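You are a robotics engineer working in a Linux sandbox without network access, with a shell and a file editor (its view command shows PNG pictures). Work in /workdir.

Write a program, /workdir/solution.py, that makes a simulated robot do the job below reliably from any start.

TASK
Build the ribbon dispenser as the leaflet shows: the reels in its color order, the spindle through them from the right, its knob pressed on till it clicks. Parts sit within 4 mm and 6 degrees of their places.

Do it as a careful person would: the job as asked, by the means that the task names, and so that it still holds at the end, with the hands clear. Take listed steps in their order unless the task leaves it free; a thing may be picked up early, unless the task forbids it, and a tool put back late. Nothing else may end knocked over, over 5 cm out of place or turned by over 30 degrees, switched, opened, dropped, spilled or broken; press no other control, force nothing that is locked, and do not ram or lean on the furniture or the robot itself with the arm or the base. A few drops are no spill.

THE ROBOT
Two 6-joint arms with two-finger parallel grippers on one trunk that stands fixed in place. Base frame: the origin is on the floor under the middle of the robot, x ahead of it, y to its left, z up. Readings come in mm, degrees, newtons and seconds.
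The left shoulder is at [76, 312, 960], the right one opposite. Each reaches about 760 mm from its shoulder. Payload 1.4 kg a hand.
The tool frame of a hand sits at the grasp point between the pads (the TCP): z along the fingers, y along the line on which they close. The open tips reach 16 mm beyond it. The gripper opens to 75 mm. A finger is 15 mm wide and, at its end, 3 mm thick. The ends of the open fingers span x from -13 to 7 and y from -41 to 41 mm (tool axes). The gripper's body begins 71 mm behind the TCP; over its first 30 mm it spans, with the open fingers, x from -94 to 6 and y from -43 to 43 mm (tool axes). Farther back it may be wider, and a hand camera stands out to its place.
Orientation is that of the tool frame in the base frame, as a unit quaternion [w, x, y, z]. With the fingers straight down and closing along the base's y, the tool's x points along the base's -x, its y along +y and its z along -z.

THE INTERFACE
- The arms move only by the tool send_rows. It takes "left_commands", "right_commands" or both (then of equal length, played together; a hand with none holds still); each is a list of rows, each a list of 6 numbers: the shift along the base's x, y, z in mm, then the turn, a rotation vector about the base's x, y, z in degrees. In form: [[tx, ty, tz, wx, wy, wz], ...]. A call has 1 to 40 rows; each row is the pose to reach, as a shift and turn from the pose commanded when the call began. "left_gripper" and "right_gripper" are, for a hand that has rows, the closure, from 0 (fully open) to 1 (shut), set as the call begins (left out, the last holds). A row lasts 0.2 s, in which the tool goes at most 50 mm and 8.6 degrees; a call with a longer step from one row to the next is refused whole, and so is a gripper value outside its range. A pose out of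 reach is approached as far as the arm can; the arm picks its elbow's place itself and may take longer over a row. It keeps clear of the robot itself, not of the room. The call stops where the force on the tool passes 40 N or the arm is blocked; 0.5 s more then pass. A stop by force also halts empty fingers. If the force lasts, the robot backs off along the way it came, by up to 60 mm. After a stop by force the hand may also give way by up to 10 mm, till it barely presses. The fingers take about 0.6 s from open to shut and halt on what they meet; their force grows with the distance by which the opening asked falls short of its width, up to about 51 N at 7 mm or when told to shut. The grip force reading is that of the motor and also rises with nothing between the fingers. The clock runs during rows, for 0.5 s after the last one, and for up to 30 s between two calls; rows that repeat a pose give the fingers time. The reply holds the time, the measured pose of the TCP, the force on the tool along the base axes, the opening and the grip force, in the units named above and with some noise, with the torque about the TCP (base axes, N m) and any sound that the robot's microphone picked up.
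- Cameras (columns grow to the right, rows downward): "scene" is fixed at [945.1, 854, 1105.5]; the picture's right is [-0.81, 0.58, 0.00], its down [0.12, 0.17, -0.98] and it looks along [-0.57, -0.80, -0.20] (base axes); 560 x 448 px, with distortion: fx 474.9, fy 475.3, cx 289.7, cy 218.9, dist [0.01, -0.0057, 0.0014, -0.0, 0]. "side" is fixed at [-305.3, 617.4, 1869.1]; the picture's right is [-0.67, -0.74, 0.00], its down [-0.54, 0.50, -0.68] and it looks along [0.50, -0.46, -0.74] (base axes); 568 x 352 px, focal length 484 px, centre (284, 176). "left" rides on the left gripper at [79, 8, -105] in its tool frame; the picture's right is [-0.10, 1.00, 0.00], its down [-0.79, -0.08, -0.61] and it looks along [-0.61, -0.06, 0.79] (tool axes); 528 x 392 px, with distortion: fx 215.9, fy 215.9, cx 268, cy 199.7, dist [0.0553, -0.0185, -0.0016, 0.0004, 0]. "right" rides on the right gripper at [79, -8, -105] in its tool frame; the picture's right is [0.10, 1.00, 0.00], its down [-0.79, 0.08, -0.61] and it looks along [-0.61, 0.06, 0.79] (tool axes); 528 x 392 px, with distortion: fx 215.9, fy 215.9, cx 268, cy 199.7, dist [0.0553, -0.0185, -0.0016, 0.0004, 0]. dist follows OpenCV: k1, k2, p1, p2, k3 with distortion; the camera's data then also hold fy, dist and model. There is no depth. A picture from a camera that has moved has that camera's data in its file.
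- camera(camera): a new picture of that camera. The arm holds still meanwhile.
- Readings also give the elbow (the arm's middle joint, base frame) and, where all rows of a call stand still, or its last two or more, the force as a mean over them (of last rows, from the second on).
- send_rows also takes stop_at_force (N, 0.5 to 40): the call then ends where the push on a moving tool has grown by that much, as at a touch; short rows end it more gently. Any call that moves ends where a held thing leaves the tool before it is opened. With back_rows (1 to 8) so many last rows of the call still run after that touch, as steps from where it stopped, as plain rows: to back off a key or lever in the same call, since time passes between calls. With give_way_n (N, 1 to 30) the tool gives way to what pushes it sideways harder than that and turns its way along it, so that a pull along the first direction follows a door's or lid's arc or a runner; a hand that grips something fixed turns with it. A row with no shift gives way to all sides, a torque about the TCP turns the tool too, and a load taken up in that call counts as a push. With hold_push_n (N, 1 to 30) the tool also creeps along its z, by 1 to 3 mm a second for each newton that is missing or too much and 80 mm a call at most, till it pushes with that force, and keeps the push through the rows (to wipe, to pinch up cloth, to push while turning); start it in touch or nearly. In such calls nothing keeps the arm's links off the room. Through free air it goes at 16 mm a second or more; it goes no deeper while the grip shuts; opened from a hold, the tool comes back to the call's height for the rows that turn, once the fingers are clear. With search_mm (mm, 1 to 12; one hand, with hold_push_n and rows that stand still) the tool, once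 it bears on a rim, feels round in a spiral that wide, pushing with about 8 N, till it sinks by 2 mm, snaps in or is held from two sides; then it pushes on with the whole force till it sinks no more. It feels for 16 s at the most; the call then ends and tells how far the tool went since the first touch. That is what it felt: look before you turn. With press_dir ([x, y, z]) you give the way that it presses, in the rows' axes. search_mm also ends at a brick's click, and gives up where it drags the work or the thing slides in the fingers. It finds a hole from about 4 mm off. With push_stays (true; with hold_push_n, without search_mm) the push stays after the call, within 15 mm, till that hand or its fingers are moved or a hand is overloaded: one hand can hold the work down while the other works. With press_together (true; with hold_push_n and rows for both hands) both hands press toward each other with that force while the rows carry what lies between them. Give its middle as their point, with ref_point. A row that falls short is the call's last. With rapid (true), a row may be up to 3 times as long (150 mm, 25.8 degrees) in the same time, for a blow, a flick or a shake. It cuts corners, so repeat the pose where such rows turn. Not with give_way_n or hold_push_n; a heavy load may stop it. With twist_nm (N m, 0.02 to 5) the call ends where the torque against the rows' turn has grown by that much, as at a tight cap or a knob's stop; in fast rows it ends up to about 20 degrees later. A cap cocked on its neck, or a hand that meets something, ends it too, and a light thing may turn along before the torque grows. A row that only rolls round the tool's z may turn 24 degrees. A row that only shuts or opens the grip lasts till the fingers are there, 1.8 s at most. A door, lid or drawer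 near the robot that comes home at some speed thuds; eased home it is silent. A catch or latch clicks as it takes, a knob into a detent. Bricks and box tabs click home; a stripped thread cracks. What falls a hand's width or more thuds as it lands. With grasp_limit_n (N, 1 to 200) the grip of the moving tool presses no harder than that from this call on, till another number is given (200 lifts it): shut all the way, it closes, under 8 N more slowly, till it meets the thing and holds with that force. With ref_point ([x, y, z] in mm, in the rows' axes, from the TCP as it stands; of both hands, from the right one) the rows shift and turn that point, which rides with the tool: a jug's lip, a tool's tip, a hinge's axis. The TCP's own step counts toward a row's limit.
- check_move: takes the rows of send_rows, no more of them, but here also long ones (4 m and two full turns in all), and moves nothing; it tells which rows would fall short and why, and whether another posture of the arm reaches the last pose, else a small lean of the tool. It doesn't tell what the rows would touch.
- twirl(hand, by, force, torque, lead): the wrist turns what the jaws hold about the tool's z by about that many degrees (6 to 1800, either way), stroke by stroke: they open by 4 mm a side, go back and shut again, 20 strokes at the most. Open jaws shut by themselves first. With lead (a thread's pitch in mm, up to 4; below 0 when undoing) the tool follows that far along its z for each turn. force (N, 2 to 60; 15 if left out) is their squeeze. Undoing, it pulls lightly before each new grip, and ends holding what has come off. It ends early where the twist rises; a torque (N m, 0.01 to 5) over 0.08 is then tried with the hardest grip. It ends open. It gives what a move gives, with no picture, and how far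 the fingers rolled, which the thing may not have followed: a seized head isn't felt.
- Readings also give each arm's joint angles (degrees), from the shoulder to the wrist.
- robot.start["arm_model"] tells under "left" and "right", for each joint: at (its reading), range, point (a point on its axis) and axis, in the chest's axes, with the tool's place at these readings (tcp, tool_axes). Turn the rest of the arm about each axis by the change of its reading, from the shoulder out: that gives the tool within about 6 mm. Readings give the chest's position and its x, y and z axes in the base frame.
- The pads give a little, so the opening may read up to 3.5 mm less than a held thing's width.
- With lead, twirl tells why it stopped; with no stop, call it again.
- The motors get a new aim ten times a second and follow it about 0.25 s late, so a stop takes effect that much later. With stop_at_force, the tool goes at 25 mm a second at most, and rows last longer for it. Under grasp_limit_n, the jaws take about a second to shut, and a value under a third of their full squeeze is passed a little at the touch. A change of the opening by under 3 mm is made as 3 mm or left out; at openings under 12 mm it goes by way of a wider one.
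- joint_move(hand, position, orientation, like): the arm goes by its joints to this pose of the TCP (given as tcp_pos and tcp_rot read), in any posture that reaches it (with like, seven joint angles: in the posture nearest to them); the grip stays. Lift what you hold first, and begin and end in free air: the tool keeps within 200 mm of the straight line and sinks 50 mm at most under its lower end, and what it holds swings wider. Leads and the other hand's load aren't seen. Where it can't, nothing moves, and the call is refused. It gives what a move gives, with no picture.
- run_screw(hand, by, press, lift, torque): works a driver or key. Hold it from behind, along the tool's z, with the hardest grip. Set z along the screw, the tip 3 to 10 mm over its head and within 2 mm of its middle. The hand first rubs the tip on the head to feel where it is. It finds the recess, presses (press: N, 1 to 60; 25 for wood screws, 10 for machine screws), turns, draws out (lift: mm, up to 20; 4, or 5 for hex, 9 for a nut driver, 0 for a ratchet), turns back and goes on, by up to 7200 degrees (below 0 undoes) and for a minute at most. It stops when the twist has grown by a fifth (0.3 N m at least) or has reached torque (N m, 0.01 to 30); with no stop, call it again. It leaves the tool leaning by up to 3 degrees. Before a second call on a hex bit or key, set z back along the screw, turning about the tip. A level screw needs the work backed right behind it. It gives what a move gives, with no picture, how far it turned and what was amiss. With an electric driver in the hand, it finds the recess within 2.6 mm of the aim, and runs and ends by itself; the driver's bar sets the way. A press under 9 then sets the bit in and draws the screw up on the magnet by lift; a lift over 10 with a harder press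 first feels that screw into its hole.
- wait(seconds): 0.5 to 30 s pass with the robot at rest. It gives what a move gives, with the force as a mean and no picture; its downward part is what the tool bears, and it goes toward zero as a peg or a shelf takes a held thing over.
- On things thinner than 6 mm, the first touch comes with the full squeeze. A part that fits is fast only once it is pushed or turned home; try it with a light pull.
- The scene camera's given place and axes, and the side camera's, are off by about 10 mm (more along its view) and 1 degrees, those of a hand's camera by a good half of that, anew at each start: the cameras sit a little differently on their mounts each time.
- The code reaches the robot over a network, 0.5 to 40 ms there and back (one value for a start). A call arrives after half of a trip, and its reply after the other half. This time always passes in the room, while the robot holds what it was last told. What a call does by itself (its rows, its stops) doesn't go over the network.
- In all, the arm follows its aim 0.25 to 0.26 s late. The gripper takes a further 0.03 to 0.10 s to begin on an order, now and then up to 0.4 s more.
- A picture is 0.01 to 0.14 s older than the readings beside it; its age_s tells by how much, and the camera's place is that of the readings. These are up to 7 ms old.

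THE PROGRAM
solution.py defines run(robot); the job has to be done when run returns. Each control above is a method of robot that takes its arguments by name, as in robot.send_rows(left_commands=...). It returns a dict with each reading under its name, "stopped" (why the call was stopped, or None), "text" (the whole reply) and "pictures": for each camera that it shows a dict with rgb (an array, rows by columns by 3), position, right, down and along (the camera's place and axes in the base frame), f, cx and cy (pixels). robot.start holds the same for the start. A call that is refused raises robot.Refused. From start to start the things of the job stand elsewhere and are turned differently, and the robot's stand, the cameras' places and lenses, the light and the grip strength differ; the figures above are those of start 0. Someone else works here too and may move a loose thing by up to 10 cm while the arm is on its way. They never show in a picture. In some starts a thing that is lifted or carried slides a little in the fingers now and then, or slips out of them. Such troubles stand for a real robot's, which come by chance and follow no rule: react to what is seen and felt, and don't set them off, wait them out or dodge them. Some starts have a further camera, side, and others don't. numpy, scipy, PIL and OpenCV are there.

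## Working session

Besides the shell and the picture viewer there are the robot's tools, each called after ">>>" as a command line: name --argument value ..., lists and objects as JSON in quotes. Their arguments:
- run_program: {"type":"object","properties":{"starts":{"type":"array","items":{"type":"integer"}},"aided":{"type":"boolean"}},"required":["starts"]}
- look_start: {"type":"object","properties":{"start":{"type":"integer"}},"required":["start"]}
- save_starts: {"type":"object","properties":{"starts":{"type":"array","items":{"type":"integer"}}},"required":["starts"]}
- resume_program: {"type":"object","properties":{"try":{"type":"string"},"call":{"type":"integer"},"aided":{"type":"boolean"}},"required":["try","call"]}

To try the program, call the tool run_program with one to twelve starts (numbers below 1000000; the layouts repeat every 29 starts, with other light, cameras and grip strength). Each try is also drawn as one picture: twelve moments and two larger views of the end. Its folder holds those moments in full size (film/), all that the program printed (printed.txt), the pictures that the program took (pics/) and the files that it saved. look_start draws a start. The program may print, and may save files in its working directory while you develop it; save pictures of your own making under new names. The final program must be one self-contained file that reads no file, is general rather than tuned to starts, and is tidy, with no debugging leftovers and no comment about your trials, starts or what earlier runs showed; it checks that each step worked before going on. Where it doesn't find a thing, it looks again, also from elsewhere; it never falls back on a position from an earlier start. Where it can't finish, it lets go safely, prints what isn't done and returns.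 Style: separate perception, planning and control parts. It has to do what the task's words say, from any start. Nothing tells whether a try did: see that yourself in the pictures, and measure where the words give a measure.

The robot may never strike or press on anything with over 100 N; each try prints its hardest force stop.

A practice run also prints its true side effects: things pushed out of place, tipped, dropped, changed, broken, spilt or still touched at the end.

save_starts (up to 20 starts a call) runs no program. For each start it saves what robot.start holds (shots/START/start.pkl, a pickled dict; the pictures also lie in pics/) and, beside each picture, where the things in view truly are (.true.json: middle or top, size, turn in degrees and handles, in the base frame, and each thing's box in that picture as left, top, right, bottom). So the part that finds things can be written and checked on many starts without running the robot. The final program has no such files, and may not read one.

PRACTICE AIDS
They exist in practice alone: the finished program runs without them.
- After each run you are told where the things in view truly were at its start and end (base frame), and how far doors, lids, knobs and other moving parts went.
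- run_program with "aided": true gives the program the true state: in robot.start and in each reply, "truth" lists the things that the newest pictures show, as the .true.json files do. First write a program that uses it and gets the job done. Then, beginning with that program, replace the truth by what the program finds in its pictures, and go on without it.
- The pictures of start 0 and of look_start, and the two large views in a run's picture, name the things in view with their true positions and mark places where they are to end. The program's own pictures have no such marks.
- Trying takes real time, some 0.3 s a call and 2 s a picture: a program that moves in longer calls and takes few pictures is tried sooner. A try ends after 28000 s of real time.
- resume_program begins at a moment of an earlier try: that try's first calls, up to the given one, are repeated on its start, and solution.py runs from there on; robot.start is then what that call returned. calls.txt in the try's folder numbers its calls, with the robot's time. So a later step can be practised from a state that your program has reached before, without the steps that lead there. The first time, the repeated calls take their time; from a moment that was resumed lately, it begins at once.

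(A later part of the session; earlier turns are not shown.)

```bash
cd /workdir; cat src/i_transfer.py src/m_control.py
```

```text
# An arm with one of its grasps on a part, and what it costs to come by it or to finish with it.
Hold = namedtuple("Hold", "arm grasp cost")

STAND_OFF = 45.0
LIFT = 30.0


def open_width(grasp, spare=22):
    return min(grasp.width + spare, 75)


class Transfer:
    """Chooses how a part gets to its seat: with one grasp, or changed from hand to hand or by way of the mat."""

    def __init__(self, planner, part):
        self.planner, self.part, self.kind, self.kit = planner, part, part.kind, planner.kit
        self.arms = planner.rig.arms
        self.obstacles = {arm: planner.obstacles(arm, part) for arm in self.arms}
        self.grasps = [grasp._replace(tool=alike @ grasp.tool) for grasp in self.kind.grasps for alike in self.kind.symmetries]

    def _strain(self, arm, ways, openings, wanted=6.0, keep=None):
        """What it costs an arm to pass through each row of tool poses, for nearness to its joints' ends and to things."""
        cost = shortfall(arm.model.room(ways).min(1), 1.5, 11)
        rows = np.argsort(cost)[:min(np.isfinite(cost).sum(), keep or len(cost))]
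        cost[np.setdiff1d(np.arange(len(cost)), rows)] = np.inf
        for step in range(ways.shape[1]):
            rows = rows[np.isfinite(cost[rows])]
            bodies = arm_bodies(arm, arm.model.joints_for(ways[rows, step]), openings[rows])
            cost[rows] += shortfall(clearance(bodies, self.obstacles[arm]), 0.5, wanted) / (1 + step)
        return cost

    def _take_cost(self, arm, tools, grasps):
        ways = np.stack([tools, backed(tools, STAND_OFF), shifted(tools, self.way_out())], 1)
        return self._strain(arm, ways, np.array([open_width(grasp) for grasp in grasps]))

    def way_out(self):
        """The shift that frees the part from where it lies: back along its way in if it is on that, else up."""
        way_in = self.kit.base.lies[:3, :3] @ self.kind.way_in
        short, aside = progress(self.kit, self.part, self.part.pose)
        return -way_in * (self.kind.entry - short + 15) if aside < 5 and short < self.kind.entry and way_in[2] > -0.5 else LIFT * EZ

    def seat_way(self, tools):
        """For poses of the tool with the part at home: those, and the poses on the way in and after letting go."""
        way_in = self.kit.base.lies[:3, :3] @ self.kind.way_in
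        return np.stack([tools, shifted(tools, -way_in * (self.kind.entry + self.kind.lead)), shifted(tools, -way_in * self.kind.entry / 2),
                         backed(tools, 30)], -3)

    def _seat_cost(self, arm, tools, grasps):
        return self._strain(arm, self.seat_way(tools), np.array([grasp.width + 4 for grasp in grasps]))

    def _holds(self, T, cost_of, count=40):
        """The best holds on the part at a pose."""
        holds = []
        for arm in self.arms:
            costs = cost_of(arm, T @ np.array([grasp.tool for grasp in self.grasps]), self.grasps) + [grasp.cost for grasp in self.grasps]
            holds += [Hold(arm, self.grasps[k], costs[k]) for k in np.argsort(costs)[:count] if np.isfinite(costs[k])]
        return holds

    def _alike(self, holds):
        """The best of the holds that only the part's symmetry tells apart."""
        best = {}
        for hold in sorted(holds, key=lambda hold: hold.cost):
            best.setdefault((hold.arm, self._family(hold.grasp)), hold)
        return list(best.values())

    def _family(self, grasp):
        return min(tuple(np.round(T[:3].ravel(), 1) + 0.0) for T in self.kind.symmetries @ grasp.tool)

    def _spread(self, holds):
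        return [hold._replace(grasp=hold.grasp._replace(tool=T)) for hold in holds for T in self.kind.symmetries @ hold.grasp.tool]

    def seat_for(self, arm, grasp):
        """The best pose of the tool with the part at home, and its cost."""
        tools = self.kit.home(self.part) @ self.kind.symmetries @ grasp.tool
        costs = self._seat_cost(arm, tools, [grasp] * len(tools))
        return tools[np.argmin(costs)], costs.min()

    def hold_in_seat(self, arm):
        """The best grasp for one arm on the part where it lies, without taking it away."""
        tools = self.part.lies @ np.array([grasp.tool for grasp in self.grasps])
        costs = self._strain(arm, np.stack([tools, backed(tools, STAND_OFF)], 1), np.array([open_width(grasp) for grasp in self.grasps]))
        costs += [grasp.cost for grasp in self.grasps] + 2 * (1 - tools[:, :3, 2] @ self.part.lies[:3, 2])
        if not np.isfinite(costs).any():
            raise Setback(f"the {self.part.name} can't be held in its seat")
        return self.grasps[np.argmin(costs)]

    def _air_stations(self, count=1500):
        """Poses of the part at which it may change hands, low over the mat, and their costs."""
        random = self.planner.random
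        places = apply(self.arms[0].model.stand, random.uniform([340, -130, 749 + 95], [470, 130, 749 + 200], (count, 3)))
        places[:, 0] = np.clip(places[:, 0], -100, 20)
        poses = pose(places, Rotation.random(count, rng=random).as_matrix())
        return poses, places[:, 2] / 200

    def _mat_stations(self):
        """Poses in which the part may be laid on a free piece of the mat, and their costs."""
        places = np.mgrid[-100:101:40, -320:321:40, 0:1].reshape(3, -1).T
        rests = [rest for rest in self.kind.rests if rest[2, 3] < 12.5 and (self.kind is not KNOB_KIND or abs(rest[2, 2]) > 0.5)]
        poses = (shifted(turn(EZ, np.arange(0, 360, 20.0))[:, None], places).reshape(-1, 1, 4, 4) @ np.array(rests)).reshape(-1, 4, 4)
        poses = poses[(abs(apply(poses, self.kind.shape.corners[::5])[..., :2]) < MAT_HALF - 15).all((1, 2))]
        poses = poses[self.planner.random.permutation(len(poses))[:1500]]
        bench = {id(obstacle) for obstacle in BENCH}
        gaps = clearance([Obstacle(self.kind.shape, poses, 0)], [o for o in self.obstacles[self.arms[0]] if id(o) not in bench])
        return poses[gaps > 15], shortfall(gaps[gaps > 15], 15, FAR) / 3 + 2.5

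    def _reach(self, holds, stations, air):
        """What each hold costs at each station as far as the joints and the mat tell."""
        table = np.zeros((len(holds), len(stations)))
        for k, hold in enumerate(holds):
            tools = stations @ hold.grasp.tool
            table[k] = shortfall(hold.arm.model.room(tools), 5, 16)
            lowest = np.min([apply(T, shape.corners)[..., 2].min(1) - margin for shape, T, margin in hand_bodies(tools, hold.grasp.width + 10)], 0)
            table[k] += shortfall(lowest, 15, 35) if air else shortfall(lowest, 0.5, 4)
            table[k] += np.maximum((tools @ hold.arm.model.mount)[:, 2, 2] + 0.6, 0) * 2
        return table

    def _hands_apart(self, giver, takers):
        """What it costs to have one hand on the part while each of some others comes for it, or the first draws back."""
        tools = np.array([taker.grasp.tool for taker in takers])
        openings = np.array([open_width(taker.grasp) for taker in takers])
        held = hand_bodies(giver.grasp.tool, giver.grasp.width) + hand_bodies(backed(giver.grasp.tool, 10), open_width(giver.grasp, 14))[:2]
        gaps = clearance(hand_bodies(tools, openings), held)
        near = gaps > 0
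        gaps[near] = np.minimum(gaps[near], clearance(hand_bodies(tools[near], np.array([t.grasp.width for t in takers])[near])[:2], held))
        return shortfall(gaps, 3, 18)

    def _station_cost(self, giver, taker, station, air):
        """The full cost of one change of hold."""
        give, take = station @ giver.grasp.tool, station @ taker.grasp.tool
        raised = give if air else shifted(give, LIFT * EZ)
        cost = self._strain(giver.arm, np.array([[give, backed(give, STAND_OFF), raised]]), np.array([open_width(giver.grasp, 14)]), 20 if air else 6)
        raised = take if air else shifted(take, LIFT * EZ)
        cost += self._strain(taker.arm, np.array([[take, backed(take, STAND_OFF), raised]]), np.array([open_width(taker.grasp)]), 20 if air else 6)
        if air and np.isfinite(cost[0]):
            standing = arm_bodies(giver.arm, giver.arm.model.joints_for(give), giver.grasp.width)
            coming = arm_bodies(taker.arm, taker.arm.model.joints_for(np.array([take, backed(take, STAND_OFF)])), open_width(taker.grasp))
            cost += shortfall(clearance(coming[2:], standing[2:]).min(), 12, FAR)
            cost += shortfall(clearance([Obstacle(self.kind.shape, station[None], 0)], self.obstacles[giver.arm]), 15, FAR)
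        return cost[0]

    def _changes(self, givers, takers):
        """The cheapest changes of hold at first sight, as (cost, giver, taker, station, in the air)."""
        options = []
        for air, (stations, costs) in ((True, self._air_stations()), (False, self._mat_stations())):
            give, take = self._reach(givers, stations, air), None
            usable = np.isfinite(give).any(0)
            stations, costs, give = stations[usable], costs[usable], give[:, usable]
            take = self._reach(takers, stations, air) + np.array([taker.cost for taker in takers])[:, None]
            for giver, row in zip(givers, give):
                total = giver.cost + row + costs + take
                if air:
                    rows = [k for k, taker in enumerate(takers) if taker.arm is not giver.arm and np.isfinite(total[k]).any()]
                    apart_cost = np.full(len(takers), np.inf)
                    apart_cost[rows] = self._hands_apart(giver, [takers[k] for k in rows]) if rows else 0
                    total += apart_cost[:, None]
                for k, s in zip(*np.unravel_index(np.argsort(total, axis=None)[:12], total.shape)):
                    if np.isfinite(total[k, s]):
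                        options.append((total[k, s], total[k, s] - row[s] - take[k, s] + takers[k].cost, giver, takers[k], stations[s], air))
        return sorted(options, key=lambda option: option[0])

    def _best_change(self, givers, takers):
        best = (np.inf,)
        for k, (rough, fixed, giver, taker, station, air) in enumerate(self._changes(givers, takers)[:60] if givers and takers else ()):
            if rough < best[0] or k < 8:
                best = min(best, (max(rough, fixed + self._station_cost(giver, taker, station, air)), giver, taker, station, air), key=lambda b: b[0])
        return best

    def plan(self):
        """The next hold and what follows it: (hold, None) to go straight to the seat, or (hold, (taker, station, in the air))."""
        part = self.part
        if part.holder:
            starts = [Hold(part.holder, part.grasp._replace(tool=inverse(part.in_hand)), 0)]
        else:
            starts = self._alike(self._holds(part.lies, self._take_cost))
        if not starts:
            raise Setback(f"the {part.name} can't be taken where it lies")
        finals = self._alike(self._holds(self.kit.home(part), self._seat_cost))
        if part is self.kit.knob:
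            finals = [hold for hold in finals if hold.arm.side > 0 and not hold.grasp.flat]
        seat_costs = {(hold.arm, self._family(hold.grasp)): hold.cost - hold.grasp.cost for hold in finals}
        if part.holder:
            allowed = any(hold.arm is part.holder and hold.grasp.flat == part.grasp.flat for hold in finals)
            direct = [(self.seat_for(*starts[0][:2])[1] if allowed else np.inf, starts[0])]
        else:
            direct = [(hold.cost + seat_costs.get((hold.arm, self._family(hold.grasp)), np.inf), hold) for hold in starts]
        cost, hold = min(direct, key=lambda option: option[0])
        if cost < 4.5:
            return hold, None, cost
        starts = sorted(starts, key=lambda hold: hold.cost)[:16]
        finals = sorted(finals, key=lambda hold: hold.cost)[:max(4, 100 // len(self.kind.symmetries))]
        change = self._best_change(starts, self._spread(finals))
        if np.isfinite(cost) and cost < change[0] + 2:
            return hold, None, cost
        if not np.isfinite(change[0]):
            change = self._best_change(starts, self._spread(self._between(finals)))
        if not np.isfinite(change[0]):
            raise Setback(f"no way is found for the {part.name}")
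        return change[1], change[2:], change[0]

    def _between(self, finals):
        """Holds from which one more change leads to a final one."""
        picks = self.planner.random.permutation(len(self.kind.grasps))[:40]
        holds = [Hold(arm, self.kind.grasps[k], self.kind.grasps[k].cost) for arm in self.arms for k in picks]
        best = {}
        for rough, _, giver, *_ in self._changes(holds, self._spread(finals[:8])):
            best.setdefault(id(giver), giver._replace(cost=rough))
        return list(best.values())[:max(4, 100 // len(self.kind.symmetries))]


def progress(kit, part, T):
    """How far a part at a pose is short of home along its way in, and how far its tips are beside that way."""
    home = part.kind.nearest(kit.home(part), T)
    way_in = kit.base.lies[:3, :3] @ part.kind.way_in
    miss = apply(home, part.kind.tips) - apply(T, part.kind.tips)
    return (miss @ way_in).mean(), norm(np.cross(miss, way_in)).max()


def in_seat(kit, part):
    short, aside = progress(kit, part, part.lies)
    return abs(short) < 2.5 and aside < 3 and norm(difference(part.kind.nearest(kit.home(part), part.lies), part.lies)[3:]) < 5


# ======================================================================================
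# Control: the joints are soft and stick, so commands lead them and readings close the loop.
# ======================================================================================


class Setback(Exception):
    """A step did not go as meant; looking again and planning anew may mend it."""


class GiveUp(Exception):
    """The job can't be finished."""


def eased(start, end, count):
    share = (1 - np.cos(np.arange(1, count + 1) / count * np.pi)) / 2
    return start + np.outer(share, end - start)


class Arm:
    """One arm: its readings, where it truly is, and the commands that take it along a path of joint angles."""

    STIFFNESS = np.array([1.4, 1.4, 1.4, 0.17, 0.17, 0.17])
    FRICTION = np.array([0.48, 0.5, 1.0, 1.42, 1.08, 0.9])
    FRICTION_UNDER_LOAD = np.array([0, 0.135, 0.03, 0, 0, 0])
    SAG = np.array([0, -0.15, -0.15, 0, 0, 0])
    SCATTER = np.array([0.15, 0.15, 0.25, 0.22, 0.18, 0.18])

    def __init__(self, rig, name, reply):
        self.rig, self.name, self.side = rig, name, SIDES[name]
        self.model = ArmModel(self.side)
        self.q, self.way = read_joints(name, reply), np.zeros(6)
        self.command = self.q
        self.lag = np.zeros((2, 6))
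        self.load = None
        self.read(reply)

    def read(self, reply):
        q = read_joints(self.name, reply)
        self.way = np.clip(self.way + (q - self.q) / 0.17, -1, 1)
        self.q, self.opening = q, reply[self.name + "_opening"]

    def tool(self):
        return self.model.frames(self.q, self.way)[6]

    def jacobian(self, point):
        """How a point of the board frame that rides with the tool shifts and turns for a degree of each joint."""
        return twist(*joint_lines(self.side, self.model.frames(self.q, self.way)), point).T

    def bend(self, force, point):
        """By how much the command must lead the joints for the tool to push with this force at this point."""
        return np.degrees(self.jacobian(point)[:3].T @ force) / 1000 / self.STIFFNESS

    def resting(self, q):
        """The command under which joints at q feel no pull either way."""
        return q + self.SAG + self.lag.mean(0)

    def leading(self, q, way):
        """The command under which joints that move this way come to q."""
        band = self.FRICTION + self.FRICTION_UNDER_LOAD * abs(weight_torques(self.side, q))
        return self.resting(q) + way * (band + (self.lag[1] - self.lag[0]) / 2)

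    def follow(self, path, free=True):
        """Goes along joint angles, one a row. In free air it learns from how far the joints end off."""
        path, start = np.array(path), self.q
        steps = np.diff(np.vstack([start, path]), axis=0)
        way = np.sign(steps) * np.clip(abs(steps) / 0.02, 0, 1)
        commands = list(self.leading(path, way))
        self.rig.send({self: commands + 2 * commands[-1:] + [self.resting(path[-1])]})
        if free:
            short = np.clip(path[-1] - self.q, -0.6, 0.6)
            stuck = abs(self.q - start) < 0.04
            short = np.where(stuck, way[-1] * 0.4, short)
            self.lag += 0.3 * short * [way[-1] <= -1, way[-1] >= 1]
            self.lag = np.clip(self.lag, -1, 1)

    def swing(self, corners):
        """Goes by straight lines in joint space from corner to corner."""
        path = []
        for start, end in zip([self.q] + corners[:-1], corners):
            tools = chain(self.side, np.linspace(start, end, 5))[:, 6]
            length = norm(np.diff(origin(tools), axis=0)).sum()
            path += list(eased(start, end, int(max(length / 20, abs(end - start).max() / 4)) + 3))
        self.follow(path)

    def straight(self, start, target, step):
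        """Joint angles along a straight line of the tool."""
        way = difference(target, start)
        tools = nudged(start, eased(0 * way, way, int(max(norm(way[:3]) / step, norm(way[3:]) * 2.5 / step)) + 2))
        if self.model.room(tools).min() < min(0.5, self.model.room(start) - 0.3):
            raise Setback(f"the {self.name} arm can't follow a line")
        return self.model.joints_for(tools, self.way)

    def line(self, target, step=7.0, free=True):
        self.follow(self.straight(self.tool(), target, step), free)

    def _misses(self, target, points, metric):
        """The scaled misses of points that ride with the tool, and how each joint changes them."""
        tool = self.tool()
        here = apply(tool, points)
        miss = np.c_[apply(target, points) - here, np.tile(difference(target, tool)[3:], (len(here), 1))]
        scale = metric / np.sqrt(len(here))
        return (miss @ scale.T).ravel(), np.vstack([scale @ self.jacobian(point) for point in here])

    def miss(self, target, points, metric):
        return norm(self._misses(target, points, metric)[0])

    def inch(self, target, points, metric, free=True):
        """One small step toward a pose, by those few joints whose scatter is worth their help.

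        points ride with the tool, and metric scales their misses and the turn so that 1 is good enough.
        Gives False, and stays, where the tool is there.
        """
        miss, J = self._misses(target, points, metric)
        if norm(miss) < 1:
            return False
        best = (np.inf, None)
        for chosen in np.array(list(itertools.product((0, 1), repeat=6)))[1:]:
            step = np.linalg.solve((J * chosen).T @ (J * chosen) + 0.02 * np.eye(6), (J * chosen).T @ miss)
            left = norm(miss - J @ step) ** 2 + 0.5 * ((J * chosen * self.SCATTER) ** 2).sum()
            best = min(best, (left, step), key=lambda option: option[0])
        self.follow([self.q + best[1]], free)
        return True

    def settle(self, target, points, metric, tries=6):
        """Inches till the tool is at the pose; tells whether it got there."""
        return not all(self.inch(target, points, metric) for _ in range(tries))

    def stroke_for(self, point, direction):
        """The one joint that takes a point most nearly this way: its degrees for each mm gained, and the point's shift for that."""
        J = self.jacobian(point)
        gain = direction @ J[:3]
        k = np.argmax(abs(gain) / norm(J[:3].T) - 0.3 / np.maximum(abs(gain), 1e-3))
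        return np.eye(6)[k] / gain[k], J[:3, k] / gain[k]

    def relax(self):
        self.rig.send({self: [self.resting(self.q)] * 2})

    def grip(self, opening, force=200):
        self.rig.send({self: [self.command] * 3}, **{self.name + "_gripper": 1 - min(opening, 75) / 75, "grasp_limit_n": force})

    def jump(self, q):
        """A move by the robot's own joint planner, after which the command is known whatever it was."""
        tool = chain(self.side, q)[6]
        reply = self.rig.robot.joint_move(hand=self.name, position=origin(tool).tolist(), like=np.insert(q, 2, 0).tolist(),
                                          orientation=np.roll(Rotation.from_matrix(tool[:3, :3]).as_quat(), 1).tolist())
        self.command = q
        self.rig.read(reply)

    def rows(self, commands):
        return difference(chain(self.side, commands)[:, 6], chain(self.side, self.command)[6])


def tolerances(axes, shifts, turns):
    """A metric for Arm.inch: the misses that are good enough along and about these axes."""
    return np.kron(np.eye(2), axes[:3, :3].T) / np.r_[shifts, turns][:, None]


class Rig:
    """The robot's two arms and its calls."""

    def __init__(self, robot):
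        self.robot = robot
        self.arms = [Arm(self, name, robot.start) for name in SIDES]
        self.heard = ""

    def other(self, arm):
        return self.arms[arm is self.arms[0]]

    def read(self, reply):
        for arm in self.arms:
            arm.read(reply)
        self.heard += reply["text"]

    def send(self, commands, **options):
        """Plays joint commands, equally many for each arm named, in rows short enough to be taken."""
        paths = {arm: np.vstack([arm.command, path]) for arm, path in commands.items()}
        steps = [difference(tools[1:], tools[:-1]) for tools in (chain(arm.side, path)[:, 6] for arm, path in paths.items())]
        counts = np.max([np.maximum(norm(step[:, :3]) / 44, norm(step[:, 3:]) / 7.6) for step in steps], 0).astype(int) + 1
        paths = {arm: np.vstack([np.linspace(a, b, count + 1)[1:] for a, b, count in zip(path, path[1:], counts)])
                 for arm, path in paths.items()}
        for first in range(0, counts.sum(), 40):
            rows = {arm.name + "_commands": arm.rows(path[first:first + 40]).tolist() for arm, path in paths.items()}
            reply = self.robot.send_rows(**rows, **options)
            self.read(reply)
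            for arm, path in paths.items():
                arm.command = path[first:first + 40][-1]
            if reply["stopped"] or "out of reach" in reply["text"]:
                self._regain(paths)
                raise Setback(f"a move ended early ({reply['stopped'] or 'out of reach'})")

    def _regain(self, arms):
        for arm in arms:
            try:
                arm.jump(arm.q)
            except self.robot.Refused:
                arm.command = arm.q

    def sight(self, arm):
        return Sight(arm.q, arm.way, Picture(self.robot.camera(camera=arm.name)["pictures"][arm.name]))
```

```bash
cd /workdir; cat src/n_moving.py src/o_scouting.py src/p_handling.py src/q_seating.py src/r_building.py
```

```text
class Mover:
    """Moves the arms through free air."""

    def __init__(self, planner):
        self.planner, self.rig = planner, planner.rig

    def travel(self, arm, q, alone=True):
        """Takes an arm to these joint angles; alone, the other arm is parked first if it is in the way."""
        other = self.rig.other(arm)
        if alone and clearance(arm_bodies(arm, q[None], arm.opening, arm.load), self.planner.other_arm(arm, 50))[0] < FAR:
            self.park(other)
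        way = self.planner.route(arm, q)
        if way is None and alone:
            self.park(other)
            way = self.planner.route(arm, q)
        if way is None:
            raise Setback(f"no clear way is found for the {arm.name} arm")
        arm.swing(way)

    def park(self, arm):
        rest = self.planner.rest(arm)
        if abs(arm.q - rest).max() > 3:
            self.travel(arm, rest, alone=False)

    def to_view(self, arm, points, hiding, beside=(), downward=40, later=()):
        """Takes an arm to where its camera sees these points well, while the other stays; tells whether it got there."""
        for q in itertools.islice(self.planner.viewpoints(arm, points, hiding, beside, downward, later), 6):
            way = self.planner.route(arm, q)
            if way is not None:
                arm.swing(way)
                return True
        return False

    def open_hand(self, arm, widest):
        """Opens the fingers as far toward the widest as there is room."""
        openings = np.arange(arm.opening + 5, max(widest, arm.opening + 5) + 1, 2.0)
        obstacles = self.planner.obstacles(arm, arm.load) + self.planner.other_arm(arm, 0)
        gaps = clearance(hand_bodies(np.array([arm.tool()] * len(openings)), openings)[:2], obstacles)
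        arm.relax()
        arm.grip(openings[max(np.sum(np.minimum.accumulate(gaps) > 3) - 1, 0)])

    def draw_back(self, arm, distance=STAND_OFF):
        """Takes the tool away from what it is near, along the clearest of a few straight lines."""
        tool = arm.tool()
        ways = unit([-tool[:3, 2], EZ - 2 * tool[:3, 2], EZ - tool[:3, 2] / 2, EZ, arm.side * EY, -EX])
        obstacles = self.planner.obstacles(arm) + self.planner.other_arm(arm, 0)
        costs = 0.3 * np.arange(len(ways))
        for k, way in enumerate(ways):
            tools = shifted(tool, np.outer(np.linspace(0.15, 1, 6) * distance, way))
            gaps = clearance(arm_bodies(arm, arm.model.joints_for(tools), arm.opening, arm.load), obstacles)
            costs[k] += np.maximum(4 - gaps, 0).mean() + 100 * (arm.model.room(tools).min() < min(0.5, arm.model.room(tool) - 0.3))
        arm.line(shifted(tool, distance * ways[np.argmin(costs)]), free=False)
class Scout:
    """Carries the cameras to where they find the board and the parts."""

    # Tool poses of the first look round: x, y, z, yaw, tilt and roll for the left arm, mirrored for the right.
    SURVEY = ((340, 280, 1000, 0, 15, 0), (400, 300, 960, 10, 30, 25), (400, 200, 930, -15, 35, 0), (420, 130, 920, -40, 35, 0),
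              (430, 150, 920, 0, 45, 0), (430, 230, 930, -20, 10, -40), (430, 260, 930, -20, 10, 45), (400, 300, 930, -60, 30, 0),
              (400, 380, 960, 0, 20, 0))
    # Places on the board that a search goes round.
    PLACES = np.array([(x, y, 0) for x in (-120, 20, 150) for y in (-380, -240, -90, 90, 240, 360)], float)

    def __init__(self, mover, watch):
        self.mover, self.watch, self.planner = mover, watch, mover.planner
        self.rig, self.kit = watch.rig, watch.kit

    def survey(self):
        """Finds the board, and in the same pictures all the parts that they show well."""
        for arm in self.rig.arms:
            arm.jump(self.planner.rest(arm))
        sights = []
        for arm in self.rig.arms:
            sights.append([])
            for x, y, z, yaw, tilt, roll in self.SURVEY:
                arm.swing([joints_for(arm.side, aimed([x, y * arm.side, z], yaw * arm.side, tilt, roll * arm.side))[0]])
                sights[-1].append(self.rig.sight(arm))
            arm.swing([self.planner.rest(arm)])
        self.watch.calibrate(sights)
        pictures = [sight.picture for own in sights for sight in own]
        kit = self.kit
        for part in [kit.base, kit.rail] + kit.posts + kit.reels + [kit.spindle, kit.knob]:
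            self.watch.search(part, pictures)
        if all(post.lies is not None for post in kit.posts):
            kit.posts[0].lies, kit.posts[1].lies = sorted((post.lies for post in kit.posts), key=lambda T: T[1, 3])

    def pictures_of(self, points, count, *without):
        """Close pictures of some points from unlike sides, by whichever free arm is nearer."""
        pictures = []
        free = sorted((arm for arm in self.rig.arms if not arm.load), key=lambda arm: norm(apply(arm.model.stand, [60, 300 * arm.side, 960]) - points.mean(0)))
        for _ in range(count):
            for arm in free:
                if not self.rig.other(arm).load:
                    self.mover.park(self.rig.other(arm))
                if self.mover.to_view(arm, points, self.kit.things(*without), [origin(p.pose) for p in pictures], 55):
                    pictures.append(self.watch.look(arm))
                    break
        return pictures

    def inspect(self, part):
        """Looks at a part closely from two sides, and finds it anew in those pictures."""
        pictures = self.pictures_of(apply(part.lies, part.shape.skin[::1 + len(part.shape.skin) // 20]), 2, part)
        return bool(pictures) and self.watch.search(part, pictures)

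    def find(self, part, last_seen=None):
        """Looks for a part round where it was last seen, then all over the board."""
        start = np.zeros(3) if last_seen is None else origin(last_seen) * [1, 1, 0]
        places = self.PLACES[np.argsort(norm(self.PLACES - start))]
        pictures = []
        for place in ([] if last_seen is None else [start]) + list(places):
            part.lies = None
            pictures = pictures[-3:] + self.pictures_of(place + circle(70, 10, 8), 1, part)
            if pictures and self.watch.search(part, pictures) and self.inspect(part):
                return
        part.lies = None
        raise GiveUp(f"the {part.name} is not found")
class Handler:
    """Takes parts, passes them from hand to hand and lays them down."""

    def __init__(self, mover, watch):
        self.mover, self.watch, self.planner = mover, watch, mover.planner
        self.rig, self.kit = watch.rig, watch.kit

    def _see(self, part, arm):
        """Checks in a new picture that the part is where the grasp was planned for."""
        planned, pictures = part.pose, [self.watch.look(arm)]
        if part.holder:
            if not self.watch.follow(part, pictures):
                raise Setback(f"the {part.name} is not seen in the other hand")
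        elif not self.watch.follow(part, pictures) and not self.watch.search(part, pictures):
            part.doubtful = True
            raise Setback(f"the {part.name} is not where it was")
        if apart(part.kind, part.pose, planned) > 9:
            raise Setback(f"the {part.name} is {apart(part.kind, part.pose, planned):.0f} mm from where it was")
        if not part.holder:
            part.lies = part.kind.nearest(part.lies, planned)

    def grasp(self, part, arm, grasp, alone=True):
        """Closes a hand on a part, where it lies or as the other hand holds it."""
        if abs(arm.opening - open_width(grasp)) > 3:
            arm.grip(open_width(grasp))
        self.mover.travel(arm, arm.model.joints_for(backed(part.pose @ grasp.tool, STAND_OFF)), alone)
        self._see(part, arm)
        arm.line(part.pose @ grasp.tool)
        self._see(part, arm)
        tool = part.pose @ grasp.tool
        arm.settle(tool, [(0, 0, 8)], tolerances(tool, (1.8, 1.5, 1.5), (2.5, 3, 2.5)), 4)
        T = part.pose
        arm.grip(0, part.kind.squeeze)
        if not -4.5 < arm.opening - grasp.width < 3:
            part.doubtful = not part.holder
            raise Setback(f"the fingers stand {arm.opening:.0f} mm apart on the {part.name}")
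        if part.holder:
            self.let_go(part)
        arm.load, part.holder, part.grasp, part.seated = part, arm, grasp, False
        part.in_hand = squared(inverse(arm.tool()) @ T, grasp)

    def let_go(self, part):
        arm = part.holder
        self.mover.open_hand(arm, open_width(part.grasp, 16))
        part.lies, part.holder, arm.load = part.pose, None, None
        self.mover.draw_back(arm)

    def measure_hold(self, part):
        if not self.watch.follow(part, [self.watch.look(part.holder)]):
            part.doubtful = True
            raise Setback(f"the {part.name} is not seen in the hand")

    def pick(self, part, hold, way_out):
        self.grasp(part, hold.arm, hold.grasp)
        hold.arm.line(shifted(hold.arm.tool(), way_out), free=False)
        self.measure_hold(part)

    def hand_over(self, part, taker, station):
        giver = part.holder
        self.mover.travel(giver, giver.model.joints_for(station @ inverse(part.in_hand)))
        self.measure_hold(part)
        self.grasp(part, taker.arm, taker.grasp, alone=False)
        self.measure_hold(part)

    def lay_down(self, part, station):
        arm = part.holder
        self.mover.travel(arm, arm.model.joints_for(shifted(station, LIFT * EZ) @ inverse(part.in_hand)))
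        self.measure_hold(part)
        arm.line(shifted(station, 0.5 * EZ) @ inverse(part.in_hand), free=False)
        self.let_go(part)
        part.doubtful = not self.watch.follow(part, [self.watch.look(arm)])


def squared(in_hand, grasp):
    """A part's pose in the hand once the pads have centred it and lie on it."""
    closing, middle = grasp.tool[:3, 1], origin(grasp.tool)
    centre = apply(in_hand, middle)
    return pose(centre * [1, 0, 1], turn_onto(in_hand[:3, :3] @ closing, EY) @ in_hand[:3, :3]) @ pose(-middle)
class Seater:
    """Puts a held part into its seat, watched by both hand cameras."""

    HOVER = 5.0
    PRESS_FORCES = (3, 6, 9, 12, 15, 18, 22, 26, 30, 34)

    def __init__(self, handler):
        self.handler, self.mover, self.watch, self.planner = handler, handler.mover, handler.watch, handler.planner
        self.rig, self.kit = handler.rig, handler.kit

    def way_in(self, part):
        return self.kit.base.lies[:3, :3] @ part.kind.way_in

    def short(self, part):
        return progress(self.kit, part, part.pose)[0]

    def goal(self, part, short):
        """The tool's pose with the part on its way in, so far short of home."""
        home = part.kind.nearest(self.kit.home(part), part.pose)
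        return shifted(home, -short * self.way_in(part)) @ inverse(part.in_hand)

    def measure(self, part, eyes):
        pictures = [self.watch.look(arm) for arm in eyes]
        for thing in (self.kit.base, part):
            if not self.watch.follow(thing, pictures):
                thing.doubtful = True
                raise Setback(f"the {thing.name} is not seen where it should be")

    def come_near(self, part):
        """Carries the part to before its seat, and the other hand's camera to where it sees both. Gives the arms that look."""
        arm, kind = part.holder, part.kind
        other = self.rig.other(arm)
        tool, _ = Transfer(self.planner, part).seat_for(arm, part.grasp._replace(tool=inverse(part.in_hand)))
        self.mover.travel(arm, arm.model.joints_for(shifted(tool, -self.way_in(part) * (kind.entry + kind.lead))))
        self.measure(part, [arm])
        arm.line(self.goal(part, kind.entry + 10))
        points = apply(part.pose, np.vstack([part.shape.skin[::1 + len(part.shape.skin) // 20], kind.tips.repeat(3, 0)]))
        hiding = self.kit.things(part) + [body[:2] for body in arm_bodies(arm, arm.q, arm.opening)]
        later = arm.model.joints_for(np.array([self.goal(part, -10), self.goal(part, kind.entry / 2), backed(self.goal(part, 0), STAND_OFF)]))
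        eyes = [arm] + [other] * self.mover.to_view(other, points, hiding, [origin(arm.tool() @ arm.model.mount)], 35, later)
        self.measure(part, eyes)
        return eyes

    def aim(self, part, mouth, aside):
        """Brings the part to where a stroke of one joint takes it into a mouth; gives that stroke for each mm."""
        arm, kind, way_in = part.holder, part.kind, self.way_in(part)
        stroke, slant = arm.stroke_for(apply(part.pose, kind.tips).mean(0), way_in)
        target = shifted(self.goal(part, mouth), aside - self.HOVER * slant)
        metric = tolerances(self.kit.base.lies, *kind.aim)
        metric[:3, :3] = metric[:3, :3] @ (np.eye(3) + np.outer(way_in - slant, way_in))
        if norm(difference(target, arm.tool()) * [1, 1, 1, 2, 2, 2]) > 8:
            arm.line(target, free=mouth == kind.entry)
        arm.settle(target, apply(part.in_hand, kind.tips), metric, 10)
        return stroke

    def enter(self, part, eyes, mouth):
        """Finds the way into a mouth; where the part lands on its rim it is drawn back and aimed anew, a little to one side."""
        arm, kind = part.holder, part.kind
        for attempt in range(9):
            aside = self.planner.random.normal(size=3) * kind.aim[0] * (kind.way_in == 0) * (attempt % 3 > 0)
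            if attempt % 3 == 0:
                self.aim(part, mouth, aside)
                self.measure(part, eyes)
            stroke = self.aim(part, mouth, aside)
            inside = arm.q + stroke * (self.short(part) - mouth + 1.5)
            onward = arm.straight(arm.model.frames(inside, arm.way)[6], self.goal(part, mouth - 9), 4)
            arm.follow([*eased(arm.q, inside, 4), inside, *onward], free=False)
            if self.short(part) < mouth - 4:
                return
            arm.line(self.goal(part, mouth + self.HOVER), free=False)
        raise Setback(f"the {part.name} does not find its way in")

    def push_home(self, part):
        for beyond in (1, 4, 8):
            part.holder.line(self.goal(part, -beyond), step=4, free=False)
            if self.short(part) < 1.5:
                break

    def back_up(self, arm):
        """Takes hold of the spindle's head, so that the knob has something to be pressed against."""
        spindle = self.kit.spindle
        self.handler.grasp(spindle, arm, Transfer(self.planner, spindle).hold_in_seat(arm), alone=False)
        arm.relax()

    def press(self, knob):
        """Presses knob and spindle together, harder and harder, until the knob clicks."""
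        way = self.way_in(knob)
        pushes = {knob.holder: way, self.kit.spindle.holder: -way}
        starts = {arm: (arm.q, arm.bend(push, origin(arm.load.pose)), origin(arm.load.pose)) for arm, push in pushes.items()}
        self.rig.heard, last = "", 0
        for force in self.PRESS_FORCES:
            ramp = np.linspace(last, force, 4)[[1, 2, 3, 3]]
            self.rig.send({arm: [arm.leading(q, np.clip(2 * bend, -1, 1)) + f * bend for f in ramp] for arm, (q, bend, _) in starts.items()})
            last = force
            if "click" in self.rig.heard or max(norm(origin(arm.load.pose) - place) for arm, (_, _, place) in starts.items()) > 15:
                break
        self.rig.send({arm: np.linspace(arm.command, arm.resting(arm.q), 5)[1:] for arm in starts})
        if "click" not in self.rig.heard:
            raise Setback("the knob does not click")

    def seat(self, part):
        eyes = self.come_near(part)
        if part is self.kit.knob:
            self.back_up(self.rig.other(part.holder))
            self.enter(part, eyes[:1], part.kind.entry)
            self.press(part)
            self.handler.let_go(self.kit.spindle)
            self.kit.spindle.seated = True
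        else:
            for mouth in part.kind.mouths:
                self.enter(part, eyes, mouth)
            self.push_home(part)
        self.handler.let_go(part)
        self.check(part, eyes)

    def check(self, part, eyes):
        pictures = [self.watch.look(arm) for arm in eyes]
        self.watch.follow(self.kit.base, pictures)
        part.doubtful = not self.watch.follow(part, pictures)
        part.seated = not part.doubtful and in_seat(self.kit, part)
        if not part.seated:
            raise Setback(f"the {part.name} is not seen in its seat")
class Builder:
    """Goes through the leaflet's steps."""

    def __init__(self, robot):
        self.rig, self.kit = Rig(robot), Kit()
        self.planner, self.watch = Planner(self.rig, self.kit), Watch(self.rig, self.kit)
        self.mover = Mover(self.planner)
        self.scout, self.handler = Scout(self.mover, self.watch), Handler(self.mover, self.watch)
        self.seater = Seater(self.handler)

    def bring(self, part):
        """Takes the part, changes the hold until one suits its seat, and seats it."""
        for _ in range(4):
            transfer = Transfer(self.planner, part)
            hold, change, _ = transfer.plan()
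            if not part.holder:
                self.handler.pick(part, hold, transfer.way_out())
            if change is None:
                return self.seater.seat(part)
            taker, station, in_air = change
            if in_air:
                self.handler.hand_over(part, taker, station)
            else:
                self.handler.lay_down(part, station)
        raise Setback(f"the {part.name} comes no nearer its seat")

    def recover(self):
        """After a setback: notes what the hands still hold, and takes them into free air."""
        for arm in self.rig.arms:
            part = arm.load
            if part and arm.opening < part.grasp.width - 4.5:
                part.lies, part.doubtful, part.holder, arm.load = part.pose, True, None, None
            if arm.load is self.kit.spindle and self.kit.knob.holder:
                self.handler.let_go(arm.load)
            elif not arm.load and arm.opening < 70:
                self.mover.open_hand(arm, arm.opening + 30)
            if self.planner.gauge(arm)(arm.q[None])[0] < 8:
                self.mover.draw_back(arm)

    def refresh(self, part):
        """Makes sure of where the base and the part are."""
        for thing in (self.kit.base, part):
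            if not thing.holder and (thing.lies is None or thing.doubtful and not self.scout.inspect(thing)):
                self.scout.find(thing, thing.lies)
            thing.doubtful = False
        part.seated = not part.holder and in_seat(self.kit, part)

    def fit(self, part):
        for attempt in range(6):
            try:
                if attempt:
                    self.recover()
                self.refresh(part)
                if not part.seated:
                    self.bring(part)
                return
            except Setback as setback:
                print(f"{part.name}: {setback}")
        raise GiveUp(f"the {part.name} is not fitted")
```

```bash
cd /workdir; cat dev/drive.py dev/lib.py dev/p.sh dev/see.py dev/off.py dev/plan.py dev/srch.py solution.py
```

```text
"""Development harness: logs, pickles state, keeps pictures with overlays."""
import lib
from lib import *
from tru import board_of
import traceback,functools
LOG=[]; MOVES=[]
class Counting:
    def __init__(s,robot): s._r=robot; s.n=0; s.last=robot.start; s.truth=robot.start.get('truth'); s.texts=[]
    def __getattr__(s,k):
        v=getattr(s._r,k)
        if k in('start','Refused') or not callable(v): return v
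        def f(**kw):
            s.n+=1; r=v(**kw)
            if 't' in r: s.last=r
            if r.get('truth'): s.truth=r['truth']
            tx=r.get('text','')
            odd=[l for l in tx.split('\n') if l and not l.startswith(('t:','left_','right_','chest','Picture','picture','left joints allow','right joints allow'))]
            if odd and k!='camera': print('   [%d] %s'%(s.n,' | '.join(odd)[:260]))
            return r
        return f
def state(b):
    return dict(n=b.rig.robot.n,arms=[{k:v for k,v in vars(a).items() if k not in('rig','load')} for a in b.rig.arms],
        parts=[dict({k:v for k,v in vars(p).items() if k not in('kind','shape','holder')},holder=p.holder.name if p.holder else None) for p in [b.kit.base]+b.kit.parts])
def save(b,name): pickle.dump(state(b),open(f'state_{name}.pkl','wb')); print('== saved',name,'call',b.rig.robot.n,'t %.0f'%b.rig.robot.last['t'],'real %.0f'%(time.time()-T0),flush=True)
def restore(b,path):
    s=pickle.load(open(path,'rb')) if isinstance(path,str) else path
    if hasattr(b.rig,'robot'): b.rig.robot.n=s['n']
    for a,d in zip(b.rig.arms,s['arms']): vars(a).update(d); a.load=None
    for p,d in zip([b.kit.base]+b.kit.parts,s['parts']):
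        vars(p).update(d); p.holder={a.name:a for a in b.rig.arms}.get(d['holder'])
        if p.holder: p.holder.load=p
def f1(v): return '['+' '.join('%.1f'%x for x in np.ravel(v))+']'
def wrap(cls,name,after=None,before=None):
    old=getattr(cls,name)
    @functools.wraps(old)
    def new(self,*a,**k):
        pre=before(self,*a,**k) if before else None
        r=old(self,*a,**k)
        if after: after(self,r,pre,*a,**k)
        return r
    setattr(cls,name,new)
def desc(T):
    z=T[:3,2]; return 'yaw%.0f tilt%.0f'%(np.degrees(np.arctan2(z[1],z[0])),np.degrees(np.arccos(np.clip(-z[2],-1,1))))
def rel(kit,part):
    home=part.kind.nearest(kit.home(part),part.pose); d=difference(part.pose,home); R=kit.base.lies[:3,:3].T
    return 'tips '+f1((apply(part.pose,part.kind.tips)-apply(home,part.kind.tips))@R.T)+' turn '+f1(R@d[3:])
T0=time.time()
def instrument(level=1):
    def looked(w,p,pre,arm):
        LOG.append(dict(n=w.rig.robot.n,arm=arm.name,pose=p.pose,located=p.located,fit=p.grid_fit,state=state(types.SimpleNamespace(rig=w.rig,kit=w.kit)) if 0 else None,
           tool=arm.tool(),opening=arm.opening,parts={q.name:q.pose for q in [w.kit.base]+w.kit.parts},K=p.K,dist=p.dist,rgb=p.rgb,read=p.read_pose,q=arm.q,way=arm.way,hands=[(SHAPE_ID.get(id(s)),T) for s,T in p.hands],spread=p.spread))
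        if level>1 or not p.located: print('   [%d] look %s %s'%(w.rig.robot.n,arm.name,'model off '+f1(difference(p.pose,pre)) if p.located else 'NOT located %d %.2f'%p.grid_fit))
    wrap(Watch,'look',looked,lambda w,arm:arm.model.camera(arm.q,arm.way))
    def upd(w,r,pre,part,pictures,*a,**k):
        if part.pose is not None:
            for e in LOG[-len(pictures):]: e['parts'][part.name]=part.pose
        d=difference(part.pose,pre) if pre is not None and part.pose is not None else None
        if level>1 or not r or d is None or norm(d)>2.5: print('   [%d] %s%s %s'%(w.rig.robot.n,part.name,' held' if part.holder else '','NOT SURE' if not r else 'moved '+f1(d) if d is not None else 'at '+f1(origin(part.pose))))
    for n in('follow','search'): wrap(Watch,n,upd,lambda w,part,*a,**k:part.pose)
    def planned(t,r,pre):
        hold,ch,cost=r[:3]; print('[%d] PLAN %s: %s w%d %s'%(t.planner.rig.robot.n,t.part.name,hold.arm.name,hold.grasp.width,desc(t.part.pose@hold.grasp.tool)),'direct' if not ch else ('air' if ch[2] else 'mat')+' to %s w%d at %s'%(ch[0].arm.name,ch[0].grasp.width,f1(origin(ch[1]))),'cost %.1f  %.1fs'%(cost,time.time()-pre))
    wrap(Transfer,'plan',planned,lambda t:time.time())
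    wrap(Seater,'measure',lambda s,r,pre,part,arms:print('   [%d] measured'%s.rig.robot.n,rel(s.kit,part),'(was %s)'%pre),lambda s,part,arms:rel(s.kit,part))
    def lined(arm,r,pre,path,free=True):
        if arm.load and not free and B and norm(origin(arm.load.pose)-origin(B[0].kit.home(arm.load)))<arm.load.kind.entry+30: print('   [%d] line ->'%arm.rig.robot.n,rel(B[0].kit,arm.load),'F',f1(arm.rig.robot.last[arm.name+'_contact_force']))
    wrap(Arm,'follow',lined)
    wrap(Arm,'follow',lambda a,r,pre,path,free=True:MOVES.append(dict(pre,name=a.name,n=a.rig.robot.n,path=np.array(path),end=a.q,free=free,load=bool(a.load))),lambda a,*x,**k:dict(start=a.q,way=a.way,lag=a.lag.copy()))
    def aimed_(s,r,pre,part,mouth,aside):
        arm=part.holder; w=s.kit.base.lies[:3,:3]@part.kind.way_in; sl=arm.stroke_for(apply(part.pose,part.kind.tips).mean(0),w)[1]; old=part.in_hand; h=progress(s.kit,part,part.pose)[0]-mouth
        part.in_hand=inverse(arm.tool())@shifted(part.pose,sl*h); print('   [%d] aimed in %d, J%d, hover %.1f'%(s.rig.robot.n,s.rig.robot.n-pre,np.argmax(abs(r))+1,h),rel(s.kit,part),'aside',f1(aside)); part.in_hand=old
    wrap(Seater,'aim',aimed_,lambda s,*a:s.rig.robot.n)
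    wrap(Handler,'grasp',lambda h,r,pre,part,arm,g,**k:print('   [%d] grasped, opening %.1f'%(h.rig.robot.n,arm.opening)))
    def checked(s,r,pre,part,eyes): print('[%d] SEATED %s'%(s.rig.robot.n,part.name),rel(s.kit,part),'base',f1(difference(s.kit.base.lies,pose([40,0,0]))[[0,1,5]]))
    wrap(Seater,'check',checked)
import types
B=[]
SHAPES=dict(f1=FINGERS[1],f2=FINGERS[-1],palm=PALM,cam=CAMERA_HOUSING,wrist=WRIST_LINK,fore=FOREARM_LINK); SHAPE_ID={id(v):k for k,v in SHAPES.items()}
def start(robot,resume=None,level=1):
    instrument(level); b=Builder(Counting(robot)); B.append(b)
    if resume: restore(b,resume)
    return b
def finish():
    pickle.dump(LOG,open('log.pkl','wb')); pickle.dump(MOVES,open('moves.pkl','wb')); print('calls',B[0].rig.robot.n,'pictures',len(LOG),'real %.0f'%(time.time()-T0))
def guarded(f):
    def run(robot):
        try: f(robot)
        except Exception: traceback.print_exc(file=sys.stdout)
        finally: finish()
    return run
import glob,pickle,sys,time,os
sys.path.insert(0,'/workdir/dev')
for _f in sorted(glob.glob('/workdir/src/*.py')): exec(compile(open(_f).read(),_f,'exec'))
from mont import mont,lab
from plot import plot
np.set_printoptions(precision=2,suppress=True,linewidth=170)
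def overlay(p,items,scale=3,box=None,gamma=.6,others=(),flip=True):
    im=(255*(p.rgb/255.)**gamma).astype(np.uint8); im=cv2.resize(im,None,fx=scale,fy=scale,interpolation=cv2.INTER_CUBIC); U=[]
    for k,(shape,T) in enumerate(items):
        rows=shape.outline(apply(inverse(T),origin(p.pose))); pts=apply(T,shape.edge[rows]); pts=pts[in_sight(p,pts,others)]
        uv=p.project(pts); U.append(uv)
        for u in uv: cv2.circle(im,tuple(int(x) for x in np.rint(((u+.5)*scale-.5)*16)),14,[(255,0,255),(0,255,255),(255,255,0),(255,0,0)][k%4],-1,cv2.LINE_AA,4)
    if box=='auto' or isinstance(box,int):
        U=np.vstack(U) if len(np.vstack(U)) else np.array([[264,196.]]); c=(U.min(0)+U.max(0))/2; r=(U.max(0)-U.min(0))/2+15 if box=='auto' else np.array([box,box])
        box=[int(max(x,0)) for x in(c[0]-r[0],c[0]+r[0],c[1]-r[1],c[1]+r[1])]
    if box: im=im[box[2]*scale:box[3]*scale,box[0]*scale:box[1]*scale]
    return im[::-1,::-1] if flip else im
#!/bin/bash
# p.sh run [grep pattern]
f=$(ls -d /workdir/runs/$1* | head -1)/printed.txt
grep -E "${2:-.}" $f | sed 's/^ *//; s/ (was.*//; s/ aside \[-*0.0 -*0.0 -*0.0\]//; s/-0\.0/0/g; s/ 0\.0/ 0/g' | cut -c1-${W:-170}
"""usage: see.py run part r call call ... : crops round a part with the fitted outlines"""
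from drive import *
from crop import crop
KIT=Kit(); BY={p.name:p for p in [KIT.base]+KIT.parts}
def folder(run): return sorted(glob.glob(f'/workdir/runs/{run}*'))[0]
def entries(run): return {e['n']:e for e in pickle.load(open(folder(run)+'/log.pkl','rb'))}
def picture(e):
    R=e['read']; K=e['K']; p=Picture(dict(rgb=e['rgb'],position=R[:3,3],right=R[:3,0],down=R[:3,1],along=R[:3,2],f=K[0,0],fy=K[1,1],cx=K[0,2],cy=K[1,2],dist=e['dist']))
    p.pose,p.located,p.spread=e['pose'],e['located'],e['spread']; p.hands=[(SHAPES[k],T) for k,T in e['hands']]; return p
def name_of(s): return [n for n in BY if n.startswith(s)][0]
if __name__=='__main__':
    E=entries(sys.argv[1]); names=[name_of(s) for s in sys.argv[2].split(',')]; r=float(sys.argv[3]); ims=[]; size=int(os.environ.get('S',300))
    for n in sys.argv[4:]:
        e=E[int(n)]; p=picture(e); T=e['parts'][names[0]]
        items=[(BY[k].shape,e['parts'][k]) for k in names if e['parts'][k] is not None]*(not os.environ.get('RAW'))+(p.hands[:2] if os.environ.get('F') else [])
        at=apply(T,eval(os.environ.get('AT','[0,0,0]')))
        ims.append(lab(crop(p,at,r,size,items) if r else overlay(p,items,1),n))
    mont(ims,int(os.environ.get('C',4)),'/workdir/view/a.png')
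from see import *
class NoRobot:
    def __init__(s): s.start=pickle.load(open('/workdir/shots/0/start.pkl','rb')); s.n=0
def offline(run,name,n=None):
    b=Builder(NoRobot()); restore(b,folder(run)+f'/state_{name}.pkl')
    if n:
        E=entries(run)
        for k in sorted(E):
            if k<=n:
                a=[a for a in b.rig.arms if a.name==E[k]['arm']][0]; a.q,a.way,a.opening=E[k]['q'],E[k]['way'],E[k]['opening']
        for p in [b.kit.base]+b.kit.parts: p.lies=E[n]['parts'][p.name]
    return b
def hold(b,part,arm): part.in_hand=inverse(arm.tool())@part.lies; part.holder=arm; arm.load=part
from tru import *
import types
class FakeArm:
    def __init__(s,name,stand):
        s.name,s.side=name,SIDES[name]; s.model=ArmModel(s.side); s.model.first_stand=stand; s.model._derive(); s.opening=75; s.load=None; s.way=np.zeros(6)
        s.q=joints_for(s.side,aimed([300,380*s.side,1020],0,15))[0]
    def tool(s): return s.model.frames(s.q)[6]
def world(start):
    T=truth(start); stand=inverse(board_of(T)); rig=types.SimpleNamespace(); rig.arms=[FakeArm(n,stand) for n in SIDES]; rig.other=lambda a:rig.arms[a is rig.arms[0]]
    kit=Kit(); P=true_poses(start); kit.base.lies=P['base']
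    for part,k in zip(kit.parts,['post0','post1',*REELS_FROM_LEFT,'spindle','knob','rail']): part.lies=P[k]
    t=[t for t in T if t['name']=='top rail'][0]
    if t['tilt']:
        best=min([kit.rail.lies@turn(EX,a) for a in np.linspace(-1,1,2)*min(t['tilt'],np.degrees((t['foot_top_z'][1]-t['foot_top_z'][0]-12)/200))],key=lambda R:-clearance([Obstacle(RAIL,R[None],0)],BENCH[:2]+[Obstacle(FIXTURES[2],np.eye(4),0)])[0]); kit.rail.lies=best
    return rig,kit,Planner(rig,kit)
def desc(T):
    z=T[:3,2]; return 'y%.0f t%.0f'%(np.degrees(np.arctan2(z[1],z[0])),np.degrees(np.arccos(-z[2])))
if __name__=='__main__':
  for s in map(int,sys.argv[1:]):
    rig,kit,pl=world(s); out=[]; t0=time.time()
    for part in kit.parts:
        tr=Transfer(pl,part)
        try:
            hold,ch,cost=tr.plan(); last=ch[0] if ch else hold
            out.append('%s %s%s %.1f'%(part.name[:2],hold.arm.name[0].upper(),('' if not ch else ('>' if ch[2] else '_')+ch[0].arm.name[0].upper()),cost)+('' if len(sys.argv)>3 else ' [%s w%d|%s w%d]'%(desc(part.lies@hold.grasp.tool),hold.grasp.width,desc(tr.seat_for(last.arm,last.grasp)[0]),last.grasp.width)))
        except Setback as e: out.append('%s FAIL(%s)'%(part.name[:2],str(e)[:6]))
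        part.lies=kit.home(part); part.seated=True
    print(s,'%.0fs'%(time.time()-t0),' | '.join(out),flush=True)
from tru import *
fs=sorted(glob.glob('/workdir/runs/014_*'))
if len(sys.argv)>1: fs=[f for f in fs if f.split('start')[1] in sys.argv[1:]]
for f in fs:
    s=int(f.split('start')[1]); M,S=load(f); P=true_poses(s); pics=[x.picture for n in S for x in S[n]]
    kit=Kit(); t0=time.time(); out=[]
    for part in [kit.base,kit.rail]+kit.posts+kit.reels+[kit.spindle,kit.knob]:
        part.lies=Search(part.kind,pics,kit.things()).best()
        n=part.name.split()[0]; keys=['post0','post1'] if 'post' in part.name else ['rail'] if n=='top' else [n]
        if part.lies is None: out.append(n+' NONE'); continue
        d=min([difference(part.kind.nearest(part.lies,P[k]),P[k]) for k in keys],key=lambda d:norm(d[:3]))
        out.append('%s %s'%(n,' '.join('%.0f'%x for x in d)) if norm(d[:3])>3.5 or norm(d[3:])>1.5 else '.')
    print(s,'%.0fs'%(time.time()-t0),' | '.join(out))
    pickle.dump({p.name:p.lies for p in [kit.base]+kit.parts},open(f+'/found.pkl','wb'))
    #ims=[overlay(pics[k],kit.things(),2) for k in(2,4,5,11,13,14)]; mont(ims,2,f'/workdir/view/s{s}.png')
import sys
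sys.path.insert(0,'/workdir/dev')
from drive import *
@guarded
def run(robot):
    b=start(robot,'/workdir/runs/015_start5/state_0.pkl',level=1)
    for k,part in list(enumerate(b.kit.parts))[1:5]:
        b.fit(part); save(b,str(k))
```

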